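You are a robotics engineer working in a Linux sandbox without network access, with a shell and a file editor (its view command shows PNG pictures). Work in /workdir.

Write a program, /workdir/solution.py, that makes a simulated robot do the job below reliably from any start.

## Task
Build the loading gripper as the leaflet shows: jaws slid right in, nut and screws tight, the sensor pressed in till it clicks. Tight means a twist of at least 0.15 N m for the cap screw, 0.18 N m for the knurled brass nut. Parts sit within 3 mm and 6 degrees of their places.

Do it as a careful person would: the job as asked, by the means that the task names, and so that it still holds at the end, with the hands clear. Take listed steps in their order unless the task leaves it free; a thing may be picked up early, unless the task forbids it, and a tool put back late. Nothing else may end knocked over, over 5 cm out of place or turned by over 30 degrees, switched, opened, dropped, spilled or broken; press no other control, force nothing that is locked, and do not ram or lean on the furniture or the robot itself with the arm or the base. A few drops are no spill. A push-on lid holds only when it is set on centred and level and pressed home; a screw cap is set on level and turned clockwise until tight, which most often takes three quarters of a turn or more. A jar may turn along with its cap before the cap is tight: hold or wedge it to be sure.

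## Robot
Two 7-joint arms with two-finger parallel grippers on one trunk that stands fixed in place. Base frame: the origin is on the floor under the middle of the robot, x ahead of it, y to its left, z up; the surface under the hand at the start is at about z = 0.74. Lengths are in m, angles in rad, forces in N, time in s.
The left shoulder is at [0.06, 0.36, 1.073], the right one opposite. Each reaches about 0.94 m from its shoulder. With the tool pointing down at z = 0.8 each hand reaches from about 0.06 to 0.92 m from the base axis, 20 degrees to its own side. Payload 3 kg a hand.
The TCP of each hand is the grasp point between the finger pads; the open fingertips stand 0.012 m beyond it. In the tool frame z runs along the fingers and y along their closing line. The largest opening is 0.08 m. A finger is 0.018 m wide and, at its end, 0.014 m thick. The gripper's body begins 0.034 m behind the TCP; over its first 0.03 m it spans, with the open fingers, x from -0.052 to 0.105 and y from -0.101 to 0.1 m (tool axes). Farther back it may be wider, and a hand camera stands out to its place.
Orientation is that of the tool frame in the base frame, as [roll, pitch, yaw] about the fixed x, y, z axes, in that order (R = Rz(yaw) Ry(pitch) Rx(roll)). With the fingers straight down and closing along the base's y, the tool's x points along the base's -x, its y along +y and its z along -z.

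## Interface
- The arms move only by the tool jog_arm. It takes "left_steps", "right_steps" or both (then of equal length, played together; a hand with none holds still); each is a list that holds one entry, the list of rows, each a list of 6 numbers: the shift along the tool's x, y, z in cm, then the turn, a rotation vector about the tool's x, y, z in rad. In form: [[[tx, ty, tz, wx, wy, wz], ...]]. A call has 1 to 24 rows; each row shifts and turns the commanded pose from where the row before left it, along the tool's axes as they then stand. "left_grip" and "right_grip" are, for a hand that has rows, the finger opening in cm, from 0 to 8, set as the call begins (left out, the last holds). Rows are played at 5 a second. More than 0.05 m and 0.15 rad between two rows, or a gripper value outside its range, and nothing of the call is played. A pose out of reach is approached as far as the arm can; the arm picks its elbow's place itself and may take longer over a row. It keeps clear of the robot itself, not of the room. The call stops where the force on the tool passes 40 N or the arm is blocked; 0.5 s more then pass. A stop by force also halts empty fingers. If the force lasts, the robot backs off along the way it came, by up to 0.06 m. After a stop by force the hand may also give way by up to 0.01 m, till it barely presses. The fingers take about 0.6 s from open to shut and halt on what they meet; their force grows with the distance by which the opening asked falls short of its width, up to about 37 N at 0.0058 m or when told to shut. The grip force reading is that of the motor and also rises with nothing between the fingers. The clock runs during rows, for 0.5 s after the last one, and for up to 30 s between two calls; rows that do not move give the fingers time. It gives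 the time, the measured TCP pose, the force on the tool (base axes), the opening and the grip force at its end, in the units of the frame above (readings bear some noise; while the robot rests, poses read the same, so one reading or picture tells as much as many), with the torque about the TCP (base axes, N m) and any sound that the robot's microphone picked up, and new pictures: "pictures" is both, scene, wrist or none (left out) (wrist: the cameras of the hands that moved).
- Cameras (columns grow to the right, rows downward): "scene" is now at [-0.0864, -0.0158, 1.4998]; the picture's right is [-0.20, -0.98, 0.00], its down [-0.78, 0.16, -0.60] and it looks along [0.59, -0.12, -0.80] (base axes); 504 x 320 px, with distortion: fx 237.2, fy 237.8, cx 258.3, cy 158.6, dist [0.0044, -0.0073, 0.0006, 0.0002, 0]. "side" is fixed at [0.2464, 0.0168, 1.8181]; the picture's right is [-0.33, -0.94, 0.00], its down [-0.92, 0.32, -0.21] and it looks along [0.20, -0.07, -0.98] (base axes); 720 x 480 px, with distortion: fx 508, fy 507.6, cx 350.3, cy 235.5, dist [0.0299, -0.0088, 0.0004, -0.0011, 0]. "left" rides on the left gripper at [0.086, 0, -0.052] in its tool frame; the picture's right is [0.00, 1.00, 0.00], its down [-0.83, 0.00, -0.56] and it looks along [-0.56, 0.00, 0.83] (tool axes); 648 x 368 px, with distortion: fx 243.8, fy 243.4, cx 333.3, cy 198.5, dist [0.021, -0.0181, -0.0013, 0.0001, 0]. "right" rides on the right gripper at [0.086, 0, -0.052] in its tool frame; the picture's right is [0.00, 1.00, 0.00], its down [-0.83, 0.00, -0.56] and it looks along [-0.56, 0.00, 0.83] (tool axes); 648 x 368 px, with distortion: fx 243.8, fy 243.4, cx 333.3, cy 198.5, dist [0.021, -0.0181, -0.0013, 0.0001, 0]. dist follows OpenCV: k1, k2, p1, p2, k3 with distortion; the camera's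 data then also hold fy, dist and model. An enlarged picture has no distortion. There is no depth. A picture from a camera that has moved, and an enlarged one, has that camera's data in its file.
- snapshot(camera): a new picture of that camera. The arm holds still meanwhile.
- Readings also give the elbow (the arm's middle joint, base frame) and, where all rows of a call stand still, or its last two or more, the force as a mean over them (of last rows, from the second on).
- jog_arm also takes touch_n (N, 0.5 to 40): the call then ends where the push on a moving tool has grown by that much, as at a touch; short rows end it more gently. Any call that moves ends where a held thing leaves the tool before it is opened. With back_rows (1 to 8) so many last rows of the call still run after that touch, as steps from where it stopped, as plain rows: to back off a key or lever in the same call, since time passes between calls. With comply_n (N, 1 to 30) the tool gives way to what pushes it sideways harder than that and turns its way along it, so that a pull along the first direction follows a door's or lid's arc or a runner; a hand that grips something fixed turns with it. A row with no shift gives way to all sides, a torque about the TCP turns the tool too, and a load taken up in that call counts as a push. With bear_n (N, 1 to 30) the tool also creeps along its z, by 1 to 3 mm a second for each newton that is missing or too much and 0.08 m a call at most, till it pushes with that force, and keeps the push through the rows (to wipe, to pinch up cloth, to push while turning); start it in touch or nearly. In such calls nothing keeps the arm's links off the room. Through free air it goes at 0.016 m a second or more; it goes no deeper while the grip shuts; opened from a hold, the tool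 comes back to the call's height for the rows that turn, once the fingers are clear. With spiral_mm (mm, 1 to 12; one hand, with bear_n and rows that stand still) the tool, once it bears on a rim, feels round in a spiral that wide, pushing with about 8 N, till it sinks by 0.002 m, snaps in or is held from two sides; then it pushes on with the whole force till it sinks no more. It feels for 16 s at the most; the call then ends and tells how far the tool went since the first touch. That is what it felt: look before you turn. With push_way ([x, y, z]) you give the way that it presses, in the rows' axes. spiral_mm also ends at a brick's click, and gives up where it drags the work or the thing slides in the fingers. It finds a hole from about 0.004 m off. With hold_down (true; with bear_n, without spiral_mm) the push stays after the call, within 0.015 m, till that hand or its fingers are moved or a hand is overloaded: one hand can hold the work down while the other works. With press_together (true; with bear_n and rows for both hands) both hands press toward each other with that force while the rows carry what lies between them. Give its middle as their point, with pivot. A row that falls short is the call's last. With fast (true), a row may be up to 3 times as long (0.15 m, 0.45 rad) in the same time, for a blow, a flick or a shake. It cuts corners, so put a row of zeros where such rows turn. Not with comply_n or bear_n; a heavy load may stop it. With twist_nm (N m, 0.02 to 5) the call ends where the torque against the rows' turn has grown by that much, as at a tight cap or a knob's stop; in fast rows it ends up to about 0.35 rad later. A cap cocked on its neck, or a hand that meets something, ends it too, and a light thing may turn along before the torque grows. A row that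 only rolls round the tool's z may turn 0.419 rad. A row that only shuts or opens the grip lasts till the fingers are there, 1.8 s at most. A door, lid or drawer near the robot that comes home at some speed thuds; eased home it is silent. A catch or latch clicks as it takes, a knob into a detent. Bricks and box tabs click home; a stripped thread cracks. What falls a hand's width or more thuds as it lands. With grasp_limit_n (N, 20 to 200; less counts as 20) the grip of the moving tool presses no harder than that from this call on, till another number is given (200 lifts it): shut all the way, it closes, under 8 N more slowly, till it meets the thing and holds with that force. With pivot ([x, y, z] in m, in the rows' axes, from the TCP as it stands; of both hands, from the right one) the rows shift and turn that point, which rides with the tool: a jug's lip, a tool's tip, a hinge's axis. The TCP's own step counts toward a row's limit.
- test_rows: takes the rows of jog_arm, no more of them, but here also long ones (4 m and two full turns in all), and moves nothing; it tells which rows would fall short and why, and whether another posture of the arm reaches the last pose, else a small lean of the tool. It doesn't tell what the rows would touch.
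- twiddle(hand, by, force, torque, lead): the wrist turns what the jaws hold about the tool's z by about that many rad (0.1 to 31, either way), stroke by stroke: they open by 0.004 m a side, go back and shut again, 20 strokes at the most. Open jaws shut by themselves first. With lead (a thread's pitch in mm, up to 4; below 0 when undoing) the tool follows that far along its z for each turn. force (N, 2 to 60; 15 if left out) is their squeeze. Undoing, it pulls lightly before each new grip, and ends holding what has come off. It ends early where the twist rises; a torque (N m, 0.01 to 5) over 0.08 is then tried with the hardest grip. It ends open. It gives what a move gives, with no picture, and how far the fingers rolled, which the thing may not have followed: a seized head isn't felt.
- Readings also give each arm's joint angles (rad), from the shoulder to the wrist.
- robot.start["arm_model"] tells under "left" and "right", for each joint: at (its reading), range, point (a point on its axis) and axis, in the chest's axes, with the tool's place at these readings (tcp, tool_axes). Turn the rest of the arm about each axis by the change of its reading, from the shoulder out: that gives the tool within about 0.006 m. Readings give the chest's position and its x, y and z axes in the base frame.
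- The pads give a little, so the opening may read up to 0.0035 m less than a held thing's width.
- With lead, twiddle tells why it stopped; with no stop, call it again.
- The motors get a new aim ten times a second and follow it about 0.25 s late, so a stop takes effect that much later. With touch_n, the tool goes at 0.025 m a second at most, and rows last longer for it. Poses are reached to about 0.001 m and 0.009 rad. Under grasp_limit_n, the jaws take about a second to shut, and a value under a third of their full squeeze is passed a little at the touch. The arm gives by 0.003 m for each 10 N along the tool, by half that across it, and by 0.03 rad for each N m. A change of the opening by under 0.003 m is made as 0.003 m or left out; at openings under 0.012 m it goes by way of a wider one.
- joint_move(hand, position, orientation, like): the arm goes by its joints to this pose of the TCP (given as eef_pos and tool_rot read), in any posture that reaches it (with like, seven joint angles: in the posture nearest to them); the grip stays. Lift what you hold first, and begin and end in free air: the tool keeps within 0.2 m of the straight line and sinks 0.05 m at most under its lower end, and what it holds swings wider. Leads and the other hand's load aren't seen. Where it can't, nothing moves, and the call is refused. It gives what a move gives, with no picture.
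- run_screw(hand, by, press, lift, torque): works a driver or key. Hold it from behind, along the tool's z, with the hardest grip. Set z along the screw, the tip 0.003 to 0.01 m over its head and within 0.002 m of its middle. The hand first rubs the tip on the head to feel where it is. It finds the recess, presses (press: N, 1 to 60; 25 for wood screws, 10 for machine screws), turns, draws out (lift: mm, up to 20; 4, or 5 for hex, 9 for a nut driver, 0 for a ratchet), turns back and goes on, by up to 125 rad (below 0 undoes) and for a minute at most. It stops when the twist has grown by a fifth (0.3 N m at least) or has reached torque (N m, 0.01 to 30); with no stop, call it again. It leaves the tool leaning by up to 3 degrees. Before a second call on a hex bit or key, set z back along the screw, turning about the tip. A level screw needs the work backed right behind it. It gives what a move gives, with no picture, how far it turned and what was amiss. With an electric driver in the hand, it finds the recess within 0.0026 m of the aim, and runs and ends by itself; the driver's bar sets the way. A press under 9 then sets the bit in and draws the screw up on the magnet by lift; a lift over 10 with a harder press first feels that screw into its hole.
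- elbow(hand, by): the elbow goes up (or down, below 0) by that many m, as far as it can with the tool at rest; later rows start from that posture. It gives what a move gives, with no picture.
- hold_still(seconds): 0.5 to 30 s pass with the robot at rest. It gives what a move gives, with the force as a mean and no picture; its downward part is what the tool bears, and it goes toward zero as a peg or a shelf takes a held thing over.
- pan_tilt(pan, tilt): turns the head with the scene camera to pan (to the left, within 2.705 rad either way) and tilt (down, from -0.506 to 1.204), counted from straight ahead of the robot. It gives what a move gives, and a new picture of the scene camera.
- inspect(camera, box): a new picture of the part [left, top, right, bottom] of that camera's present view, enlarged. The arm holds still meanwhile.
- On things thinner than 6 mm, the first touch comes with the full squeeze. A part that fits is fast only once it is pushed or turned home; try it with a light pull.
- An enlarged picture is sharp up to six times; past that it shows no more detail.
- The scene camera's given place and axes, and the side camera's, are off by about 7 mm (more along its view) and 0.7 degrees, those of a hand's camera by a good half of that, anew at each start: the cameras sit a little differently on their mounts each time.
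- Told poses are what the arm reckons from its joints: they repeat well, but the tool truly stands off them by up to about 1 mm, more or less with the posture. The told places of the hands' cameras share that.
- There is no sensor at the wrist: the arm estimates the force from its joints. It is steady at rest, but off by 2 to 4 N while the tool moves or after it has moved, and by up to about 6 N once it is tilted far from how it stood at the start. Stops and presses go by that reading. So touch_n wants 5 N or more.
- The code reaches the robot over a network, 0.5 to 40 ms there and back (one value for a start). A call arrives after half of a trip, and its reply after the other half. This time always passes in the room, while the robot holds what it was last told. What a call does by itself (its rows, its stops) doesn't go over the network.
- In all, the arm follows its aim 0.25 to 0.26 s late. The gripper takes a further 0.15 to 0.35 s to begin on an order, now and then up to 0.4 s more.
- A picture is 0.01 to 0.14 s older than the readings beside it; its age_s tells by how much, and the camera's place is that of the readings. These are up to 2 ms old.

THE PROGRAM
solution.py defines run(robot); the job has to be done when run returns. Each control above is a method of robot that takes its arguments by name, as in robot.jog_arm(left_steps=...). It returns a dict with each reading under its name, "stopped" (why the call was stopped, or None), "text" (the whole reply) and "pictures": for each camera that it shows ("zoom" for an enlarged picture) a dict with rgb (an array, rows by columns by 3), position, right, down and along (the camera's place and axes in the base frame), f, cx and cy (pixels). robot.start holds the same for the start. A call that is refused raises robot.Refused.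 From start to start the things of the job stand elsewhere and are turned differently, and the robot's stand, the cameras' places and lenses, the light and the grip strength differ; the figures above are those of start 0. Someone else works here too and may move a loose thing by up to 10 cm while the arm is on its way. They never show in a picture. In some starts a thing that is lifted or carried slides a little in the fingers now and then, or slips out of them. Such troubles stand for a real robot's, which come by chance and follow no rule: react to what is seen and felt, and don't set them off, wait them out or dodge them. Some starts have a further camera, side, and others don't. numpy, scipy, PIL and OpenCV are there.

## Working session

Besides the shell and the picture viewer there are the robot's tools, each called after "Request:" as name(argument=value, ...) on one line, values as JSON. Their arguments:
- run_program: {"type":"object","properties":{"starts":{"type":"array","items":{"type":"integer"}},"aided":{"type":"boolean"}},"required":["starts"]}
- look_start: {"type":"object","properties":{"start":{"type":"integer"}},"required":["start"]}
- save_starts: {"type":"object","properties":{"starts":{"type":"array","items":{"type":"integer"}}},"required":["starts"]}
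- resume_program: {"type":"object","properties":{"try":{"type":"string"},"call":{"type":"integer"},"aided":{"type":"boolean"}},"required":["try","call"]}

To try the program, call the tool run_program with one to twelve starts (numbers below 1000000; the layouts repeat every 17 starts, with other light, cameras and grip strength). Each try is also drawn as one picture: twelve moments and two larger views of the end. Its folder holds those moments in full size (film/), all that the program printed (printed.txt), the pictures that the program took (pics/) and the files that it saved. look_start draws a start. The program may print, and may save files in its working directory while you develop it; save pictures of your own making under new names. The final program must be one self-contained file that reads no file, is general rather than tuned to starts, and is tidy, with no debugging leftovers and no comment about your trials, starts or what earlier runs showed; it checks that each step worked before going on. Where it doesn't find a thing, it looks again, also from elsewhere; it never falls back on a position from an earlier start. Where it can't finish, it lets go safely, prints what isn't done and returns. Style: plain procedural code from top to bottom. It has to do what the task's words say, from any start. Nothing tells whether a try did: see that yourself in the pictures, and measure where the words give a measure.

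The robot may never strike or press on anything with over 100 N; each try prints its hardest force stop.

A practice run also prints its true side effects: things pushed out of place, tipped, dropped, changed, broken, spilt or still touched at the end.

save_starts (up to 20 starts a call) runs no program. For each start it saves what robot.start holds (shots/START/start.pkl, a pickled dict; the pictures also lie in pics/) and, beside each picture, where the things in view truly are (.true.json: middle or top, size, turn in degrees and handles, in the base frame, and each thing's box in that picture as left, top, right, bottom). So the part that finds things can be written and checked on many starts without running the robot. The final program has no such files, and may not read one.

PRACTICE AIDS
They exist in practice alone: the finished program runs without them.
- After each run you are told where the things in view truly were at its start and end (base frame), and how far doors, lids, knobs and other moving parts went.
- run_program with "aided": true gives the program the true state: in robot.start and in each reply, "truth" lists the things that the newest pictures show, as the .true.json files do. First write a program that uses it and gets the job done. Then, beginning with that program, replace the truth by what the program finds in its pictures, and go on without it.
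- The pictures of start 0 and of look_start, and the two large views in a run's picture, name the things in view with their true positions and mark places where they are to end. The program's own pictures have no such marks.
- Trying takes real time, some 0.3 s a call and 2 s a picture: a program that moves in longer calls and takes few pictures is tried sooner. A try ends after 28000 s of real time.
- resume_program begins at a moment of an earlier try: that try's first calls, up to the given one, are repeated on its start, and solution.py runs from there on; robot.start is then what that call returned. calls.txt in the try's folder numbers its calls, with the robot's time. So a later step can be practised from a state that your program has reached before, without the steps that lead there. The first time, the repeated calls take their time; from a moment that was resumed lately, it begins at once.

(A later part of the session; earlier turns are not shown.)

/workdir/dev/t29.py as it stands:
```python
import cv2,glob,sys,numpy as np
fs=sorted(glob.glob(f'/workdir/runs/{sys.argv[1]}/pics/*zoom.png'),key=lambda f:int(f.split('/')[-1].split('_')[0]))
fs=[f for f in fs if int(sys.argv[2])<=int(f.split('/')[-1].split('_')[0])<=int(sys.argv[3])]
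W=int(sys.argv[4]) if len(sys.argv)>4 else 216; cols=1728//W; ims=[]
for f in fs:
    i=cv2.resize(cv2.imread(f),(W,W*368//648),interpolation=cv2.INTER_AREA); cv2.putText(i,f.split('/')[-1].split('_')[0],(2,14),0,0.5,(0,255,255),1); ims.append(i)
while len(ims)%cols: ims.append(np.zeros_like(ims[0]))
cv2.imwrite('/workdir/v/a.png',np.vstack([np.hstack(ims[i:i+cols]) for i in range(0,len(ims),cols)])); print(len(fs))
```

View /workdir/runs/056_start95/film.png

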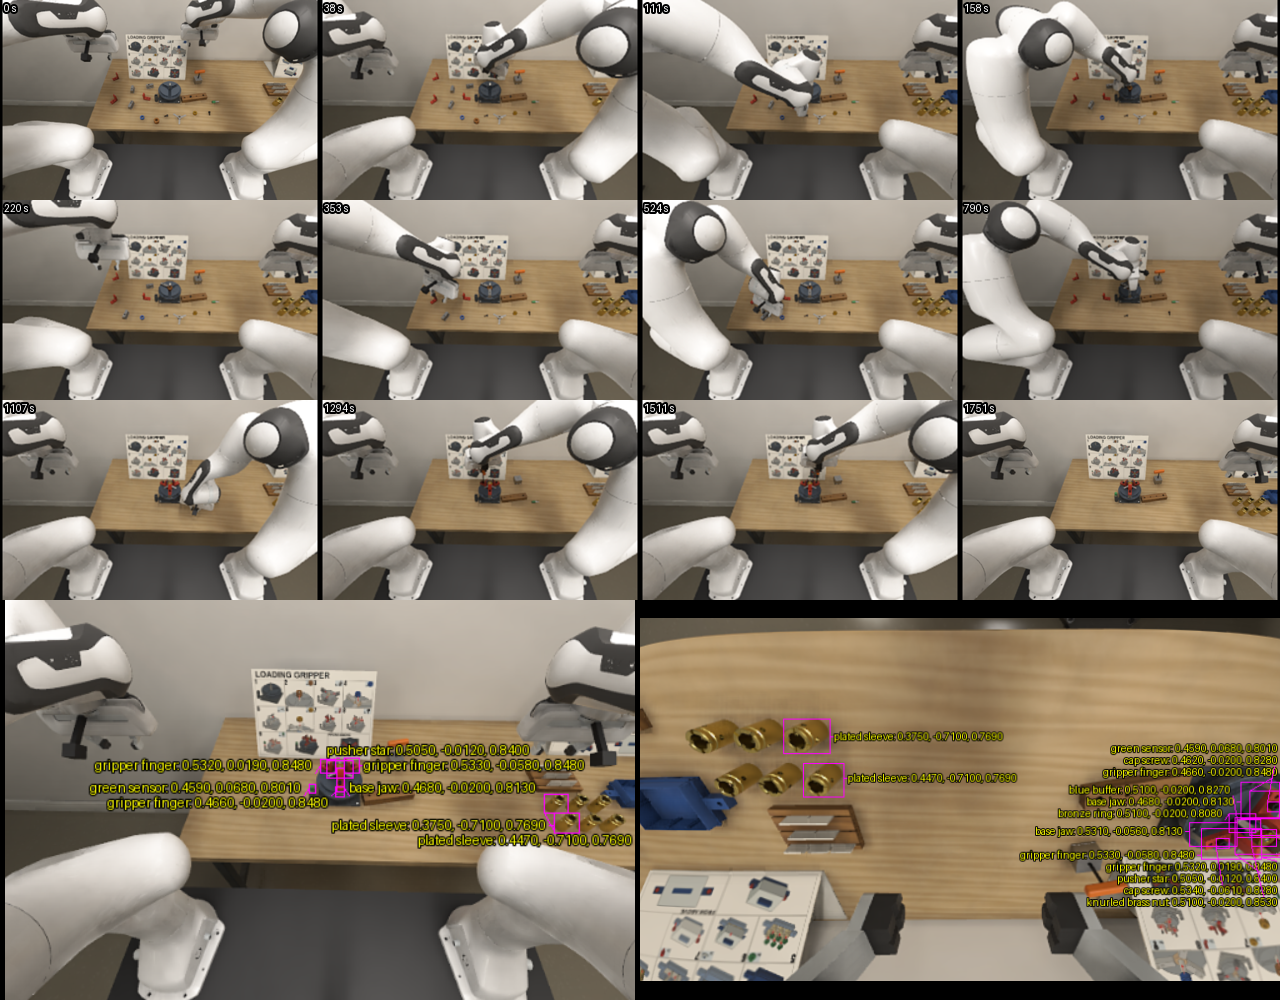

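```bash
cd /workdir && awk '{printf "%s:%s:%s ", $1,$2,substr($4,1,5)} $1%14==0{print ""}' runs/056_start95/calls.txt | sed -n '6,24p;44,56p'; sed -n 60,96p src/45_room.py
```

```text
71:124.0:jog_a 72:125.1:jog_a 73:126.2:jog_a 74:127.2:hold_ 75:127.2:inspe 76:127.3:inspe 77:131.0:joint 78:132.1:hold_ 79:132.1:inspe 80:132.3:inspe 81:134.0:jog_a 82:135.0:hold_ 83:135.0:inspe 84:135.9:jog_a 
85:137.2:jog_a 86:138.3:jog_a 87:139.3:jog_a 88:142.0:jog_a 89:143.0:hold_ 90:143.0:inspe 91:146.2:joint 92:147.2:hold_ 93:147.2:inspe 94:147.3:inspe 95:149.9:jog_a 96:151.1:jog_a 97:153.2:jog_a 98:154.7:jog_a 
99:156.2:jog_a 100:157.9:jog_a 101:159.0:jog_a 102:160.2:jog_a 103:161.3:jog_a 104:162.3:hold_ 105:162.3:inspe 106:162.4:inspe 107:166.3:joint 108:167.3:hold_ 109:167.3:inspe 110:167.6:inspe 111:169.2:jog_a 112:170.2:hold_ 
113:170.2:inspe 114:171.1:jog_a 115:172.5:jog_a 116:173.6:jog_a 117:174.5:jog_a 118:177.2:jog_a 119:178.2:hold_ 120:178.2:inspe 121:179.3:joint 122:183.4:joint 123:184.4:hold_ 124:184.4:inspe 125:184.5:inspe 126:187.3:jog_a 
127:188.0:jog_a 128:189.3:jog_a 129:191.2:jog_a 130:193.9:jog_a 131:196.0:jog_a 132:198.3:jog_a 133:199.8:jog_a 134:200.9:hold_ 135:200.9:inspe 136:203.3:joint 137:208.9:jog_a 138:210.1:jog_a 139:211.3:jog_a 140:212.4:jog_a 
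141:213.9:jog_a 142:219.2:joint 143:220.2:hold_ 144:220.2:inspe 145:221.5:inspe 146:254.2:joint 147:255.2:hold_ 148:255.2:inspe 149:255.4:inspe 150:257.0:jog_a 151:258.0:hold_ 152:258.0:inspe 153:258.9:jog_a 154:260.4:jog_a 
155:261.7:jog_a 156:262.8:jog_a 157:265.6:jog_a 158:266.6:hold_ 159:266.6:inspe 160:270.6:joint 161:271.4:joint 162:272.4:hold_ 163:272.5:inspe 164:272.5:inspe 165:275.3:jog_a 166:276.6:jog_a 167:278.8:jog_a 168:280.3:jog_a 
169:281.8:jog_a 170:283.5:jog_a 171:284.6:jog_a 172:285.8:jog_a 173:286.9:jog_a 174:287.9:hold_ 175:287.9:inspe 176:288.0:inspe 177:305.4:joint 178:306.4:hold_ 179:306.4:inspe 180:306.6:inspe 181:308.2:jog_a 182:309.2:hold_ 
183:309.2:inspe 184:310.1:jog_a 185:311.6:jog_a 186:312.9:jog_a 187:314.0:jog_a 188:316.7:jog_a 189:318.4:joint 190:323.8:jog_a 191:324.7:jog_a 192:325.9:jog_a 193:326.9:jog_a 194:328.0:jog_a 195:329.5:jog_a 196:330.8:joint 
197:331.8:hold_ 198:331.8:inspe 199:333.3:inspe 200:352.8:joint 201:353.8:hold_ 202:353.8:inspe 203:353.9:inspe 204:355.5:jog_a 205:356.5:hold_ 206:356.5:inspe 207:357.4:jog_a 208:359.1:jog_a 209:360.4:jog_a 210:361.5:jog_a 
211:364.2:jog_a 212:366.5:joint 213:371.8:jog_a 214:372.7:jog_a 215:373.4:jog_a 216:374.3:jog_a 217:375.4:jog_a 218:376.9:jog_a 219:378.4:joint 220:379.5:hold_ 221:379.5:inspe 222:380.7:inspe 223:412.0:joint 224:413.0:hold_ 
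225:413.0:inspe 226:413.1:inspe 227:414.8:jog_a 228:415.8:hold_ 229:415.8:inspe 230:416.6:jog_a 231:418.4:jog_a 232:419.7:jog_a 233:421.3:jog_a 234:424.0:jog_a 235:425.7:joint 236:431.1:jog_a 237:432.2:jog_a 238:433.1:jog_a 
239:434.2:jog_a 240:435.8:jog_a 241:437.5:joint 242:438.5:hold_ 243:438.5:inspe 244:439.7:inspe 245:471.1:joint 246:472.1:hold_ 247:472.1:inspe 248:472.2:inspe 249:473.9:jog_a 250:474.9:hold_ 251:474.9:inspe 252:475.7:jog_a 
253:477.3:jog_a 254:478.6:jog_a 255:479.7:jog_a 256:482.4:jog_a 257:484.1:joint 258:489.4:jog_a 259:490.4:jog_a 260:491.6:jog_a 261:492.8:jog_a 262:493.9:jog_a 263:495.6:jog_a 264:497.1:joint 265:498.1:hold_ 266:498.1:inspe 
267:499.4:inspe 268:516.6:joint 269:517.6:hold_ 270:517.6:inspe 271:517.8:inspe 272:519.4:jog_a 273:520.4:hold_ 274:520.4:inspe 275:521.2:jog_a 276:523.0:jog_a 277:524.1:jog_a 278:525.2:jog_a 279:527.9:jog_a 280:532.6:joint 
281:537.9:jog_a 282:539.0:jog_a 283:540.1:jog_a 284:541.2:jog_a 285:542.3:jog_a 286:544.0:jog_a 287:547.9:joint 288:548.9:hold_ 289:548.9:inspe 290:550.1:inspe 291:581.6:joint 292:582.6:hold_ 293:582.6:inspe 294:582.8:inspe 
295:584.4:jog_a 296:585.4:hold_ 297:585.4:inspe 298:586.3:jog_a 299:587.8:jog_a 300:589.1:jog_a 301:590.2:jog_a 302:593.0:jog_a 303:594.0:hold_ 304:594.0:inspe 305:597.1:joint 306:598.1:hold_ 307:598.1:inspe 308:598.1:inspe 
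309:600.9:jog_a 310:602.2:jog_a 311:604.3:jog_a 312:605.9:jog_a 313:607.4:jog_a 314:609.1:jog_a 315:610.2:jog_a 316:611.3:jog_a 317:612.5:jog_a 318:613.5:hold_ 319:613.5:inspe 320:613.5:inspe 321:618.0:joint 322:621.3:joint 
323:622.3:hold_ 324:622.3:inspe 325:622.5:inspe 326:624.4:jog_a 327:625.4:hold_ 328:625.4:inspe 329:626.3:jog_a 330:627.4:jog_a 331:628.5:jog_a 332:630.6:jog_a 333:633.3:jog_a 334:634.3:hold_ 335:634.3:inspe 336:636.0:joint 
603:1109.3:jog_a 604:1111.1:joint 605:1112.2:hold_ 606:1112.2:inspe 607:1112.5:inspe 608:1119.8:joint 609:1120.8:hold_ 610:1120.8:inspe 611:1121.0:inspe 612:1122.9:jog_a 613:1123.9:hold_ 614:1123.9:inspe 615:1124.8:jog_a 616:1125.9:jog_a 
617:1127.2:jog_a 618:1128.3:jog_a 619:1131.0:jog_a 620:1132.0:hold_ 621:1132.0:inspe 622:1135.3:joint 623:1139.6:jog_a 624:1141.1:jog_a 625:1142.2:jog_a 626:1143.2:jog_a 627:1144.7:jog_a 628:1146.8:joint 629:1147.8:hold_ 630:1147.8:inspe 
631:1148.1:inspe 632:1157.1:joint 633:1158.3:joint 634:1159.3:hold_ 635:1159.3:inspe 636:1159.5:inspe 637:1161.3:jog_a 638:1162.3:hold_ 639:1162.4:inspe 640:1163.2:jog_a 641:1164.3:jog_a 642:1165.7:jog_a 643:1166.8:jog_a 644:1169.5:jog_a 
645:1170.5:hold_ 646:1170.5:inspe 647:1171.1:inspe 648:1171.8:inspe 649:1172.5:inspe 650:1174.3:joint 651:1178.3:joint 652:1181.3:joint 653:1183.1:joint 654:1184.2:hold_ 655:1184.2:inspe 656:1184.2:inspe 657:1186.0:jog_a 658:1188.3:jog_a 
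659:1189.5:jog_a 660:1190.6:jog_a 661:1191.7:jog_a 662:1193.2:jog_a 663:1199.5:joint 664:1200.5:hold_ 665:1200.5:inspe 666:1200.7:inspe 667:1202.3:jog_a 668:1203.3:hold_ 669:1203.3:inspe 670:1204.2:jog_a 671:1205.1:jog_a 672:1206.4:jog_a 
673:1207.5:jog_a 674:1210.0:jog_a 675:1211.0:hold_ 676:1211.1:inspe 677:1213.6:joint 678:1214.7:hold_ 679:1214.7:inspe 680:1214.7:inspe 681:1214.8:inspe 682:1216.7:jog_a 683:1219.0:jog_a 684:1220.5:jog_a 685:1221.4:jog_a 686:1222.3:jog_a 
687:1224.2:jog_a 688:1225.2:hold_ 689:1225.2:inspe 690:1225.3:inspe 691:1228.3:joint 692:1229.3:hold_ 693:1229.3:inspe 694:1229.4:inspe 695:1234.6:joint 696:1235.6:hold_ 697:1235.6:inspe 698:1235.7:inspe 699:1238.3:joint 700:1239.3:hold_ 
701:1239.3:inspe 702:1239.4:inspe 703:1243.4:joint 704:1244.4:hold_ 705:1244.4:inspe 706:1244.5:inspe 707:1245.6:jog_a 708:1246.6:hold_ 709:1246.6:inspe 710:1247.5:jog_a 711:1249.0:jog_a 712:1250.3:jog_a 713:1251.5:jog_a 714:1253.4:jog_a 
715:1254.4:hold_ 716:1254.4:inspe 717:1257.0:joint 718:1257.8:joint 719:1258.8:hold_ 720:1258.9:inspe 721:1258.9:inspe 722:1259.0:inspe 723:1259.6:inspe 724:1259.8:inspe 725:1259.9:inspe 726:1260.4:inspe 727:1262.0:jog_a 728:1263.6:jog_a 
729:1267.1:jog_a 730:1270.5:jog_a 731:1271.5:hold_ 732:1271.5:inspe 733:1272.4:jog_a 734:1273.9:jog_a 735:1277.5:jog_a 736:1281.1:jog_a 737:1282.1:hold_ 738:1282.2:inspe 739:1283.1:jog_a 740:1284.6:jog_a 741:1288.1:jog_a 742:1291.6:jog_a 
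743:1292.6:hold_ 744:1292.6:inspe 745:1293.7:jog_a 746:1294.4:jog_a 747:1295.9:jog_a 748:1299.4:jog_a 749:1303.0:jog_a 750:1304.0:hold_ 751:1304.0:inspe 752:1304.2:inspe 753:1304.3:inspe 754:1305.2:jog_a 755:1306.7:jog_a 756:1310.2:jog_a 
757:1313.7:jog_a 758:1314.7:hold_ 759:1314.7:inspe 760:1315.6:jog_a 761:1316.3:jog_a 762:1317.8:jog_a 763:1321.3:jog_a 764:1324.6:jog_a 765:1325.6:hold_ 766:1325.6:inspe 767:1326.5:jog_a 768:1327.2:jog_a 769:1328.8:jog_a 770:1334.1:jog_a 
771:1337.5:jog_a 772:1338.5:hold_ 773:1338.5:inspe 774:1339.4:jog_a 775:1340.9:jog_a 776:1346.8:jog_a 777:1350.2:jog_a 778:1351.2:hold_ 779:1351.2:inspe 780:1351.4:inspe 781:1351.4:inspe 782:1351.9:inspe 783:1352.8:jog_a 784:1354.3:jog_a 
        if thing is not without and thing['at'] != 'hand':
            (i, j), patch = relief_patch(thing)
            window = heights[i:i + patch.shape[0], j:j + patch.shape[1]]
            np.maximum(window, patch, out=window)
    return [cv2.dilate(heights, cv2.getStructuringElement(cv2.MORPH_ELLIPSE, (2 * m + 1, 2 * m + 1))) for m in MARGINS]


def headroom(reliefs, points):
    """How far the lowest of each row of points stays over each of the reliefs."""
    i, j = np.moveaxis(np.clip(np.rint((points[..., :2] - RELIEF_CORNER) / MM).astype(int), 0, np.array(RELIEF_SIZE) - 1), -1, 0)
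    return np.stack([(points[..., 2] - state['table'] - heights[i, j] * (MM / 10)).min(-1) for heights in reliefs], -1)


def carried(poses, points):
    return points @ poses[:, :3, :3].transpose(0, 2, 1) + poses[:, None, :3, 3]


def arm_points(hand, joints):
    """Points round the wrist and under the forearm."""
    places = chain(hand, joints)[2]
    balls = np.stack([places[:, 6], places[:, 5], (2 * places[:, 5] + places[:, 3]) / 3], 1)
    around = 0.07 * unit(np.array([(x, y, z) for x in (-1, 0, 1) for y in (-1, 0, 1) for z in (-1, 0)], float))
    return (balls[:, :, None] + around).reshape(len(joints), -1, 3)


def clear_between(hand, start, end, reliefs):
    """Whether hand, arm and load keep well clear on the way from one posture to another."""
    joints = np.linspace(start, end, 3 + int(np.abs(end - start).max() / 0.04))
    cloud = [PALM_POINTS, box_points(finger_boxes(0, 0.08), 10)]
    if hand in state['held']:
        thing, hold = state['held'][hand]
        cloud.append(apply(hold, SHAPES[thing['kind']]['corners']))
    points = np.concatenate([carried(chain(hand, joints)[0], np.vstack(cloud)), arm_points(hand, joints)], 1)
    room = headroom(reliefs[-1:], points)[:, 0]
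    return room.min() >= min(20 * MM, room[0] - 2 * MM, room[-1] - 2 * MM) and room[len(room) // 2] > 8 * MM
```

```bash
cd /workdir && python3 dev/t29.py 056_start95 70 330 216
```

```text
56
```

View /workdir/v/a.png

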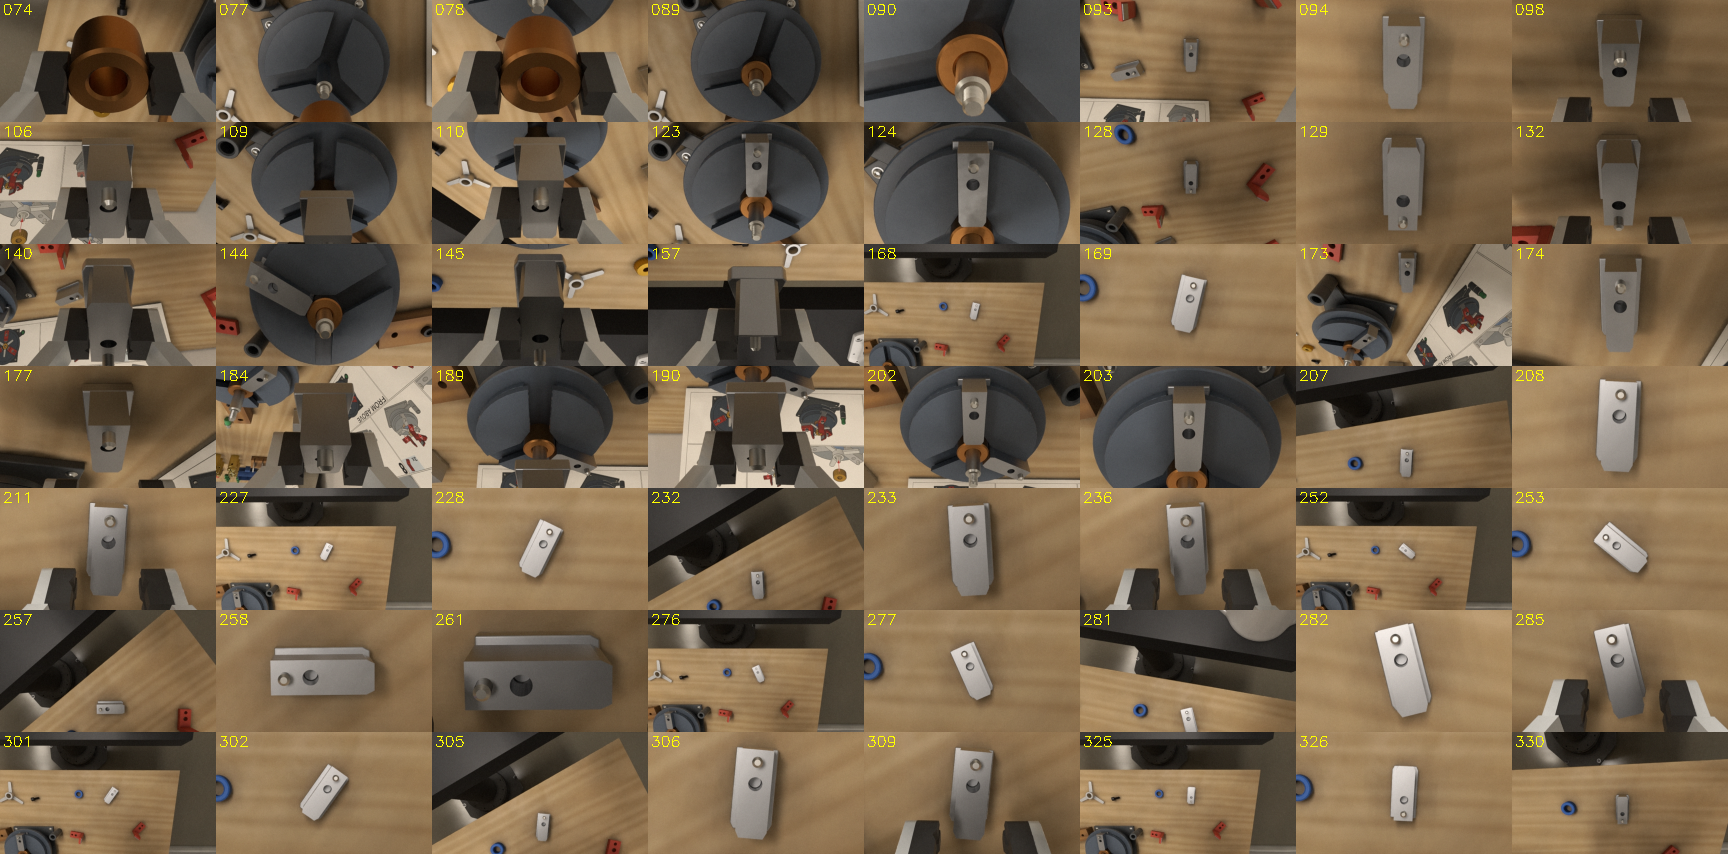

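```bash
cd /workdir && ls runs/056_start93/pics | grep zoom | wc -l; ls runs/056_start93/pics | grep zoom.png | sort -n | tail -1; python3 dev/t29.py 056_start93 700 1500 144
```

```text
752
1447_zoom.png
191
```

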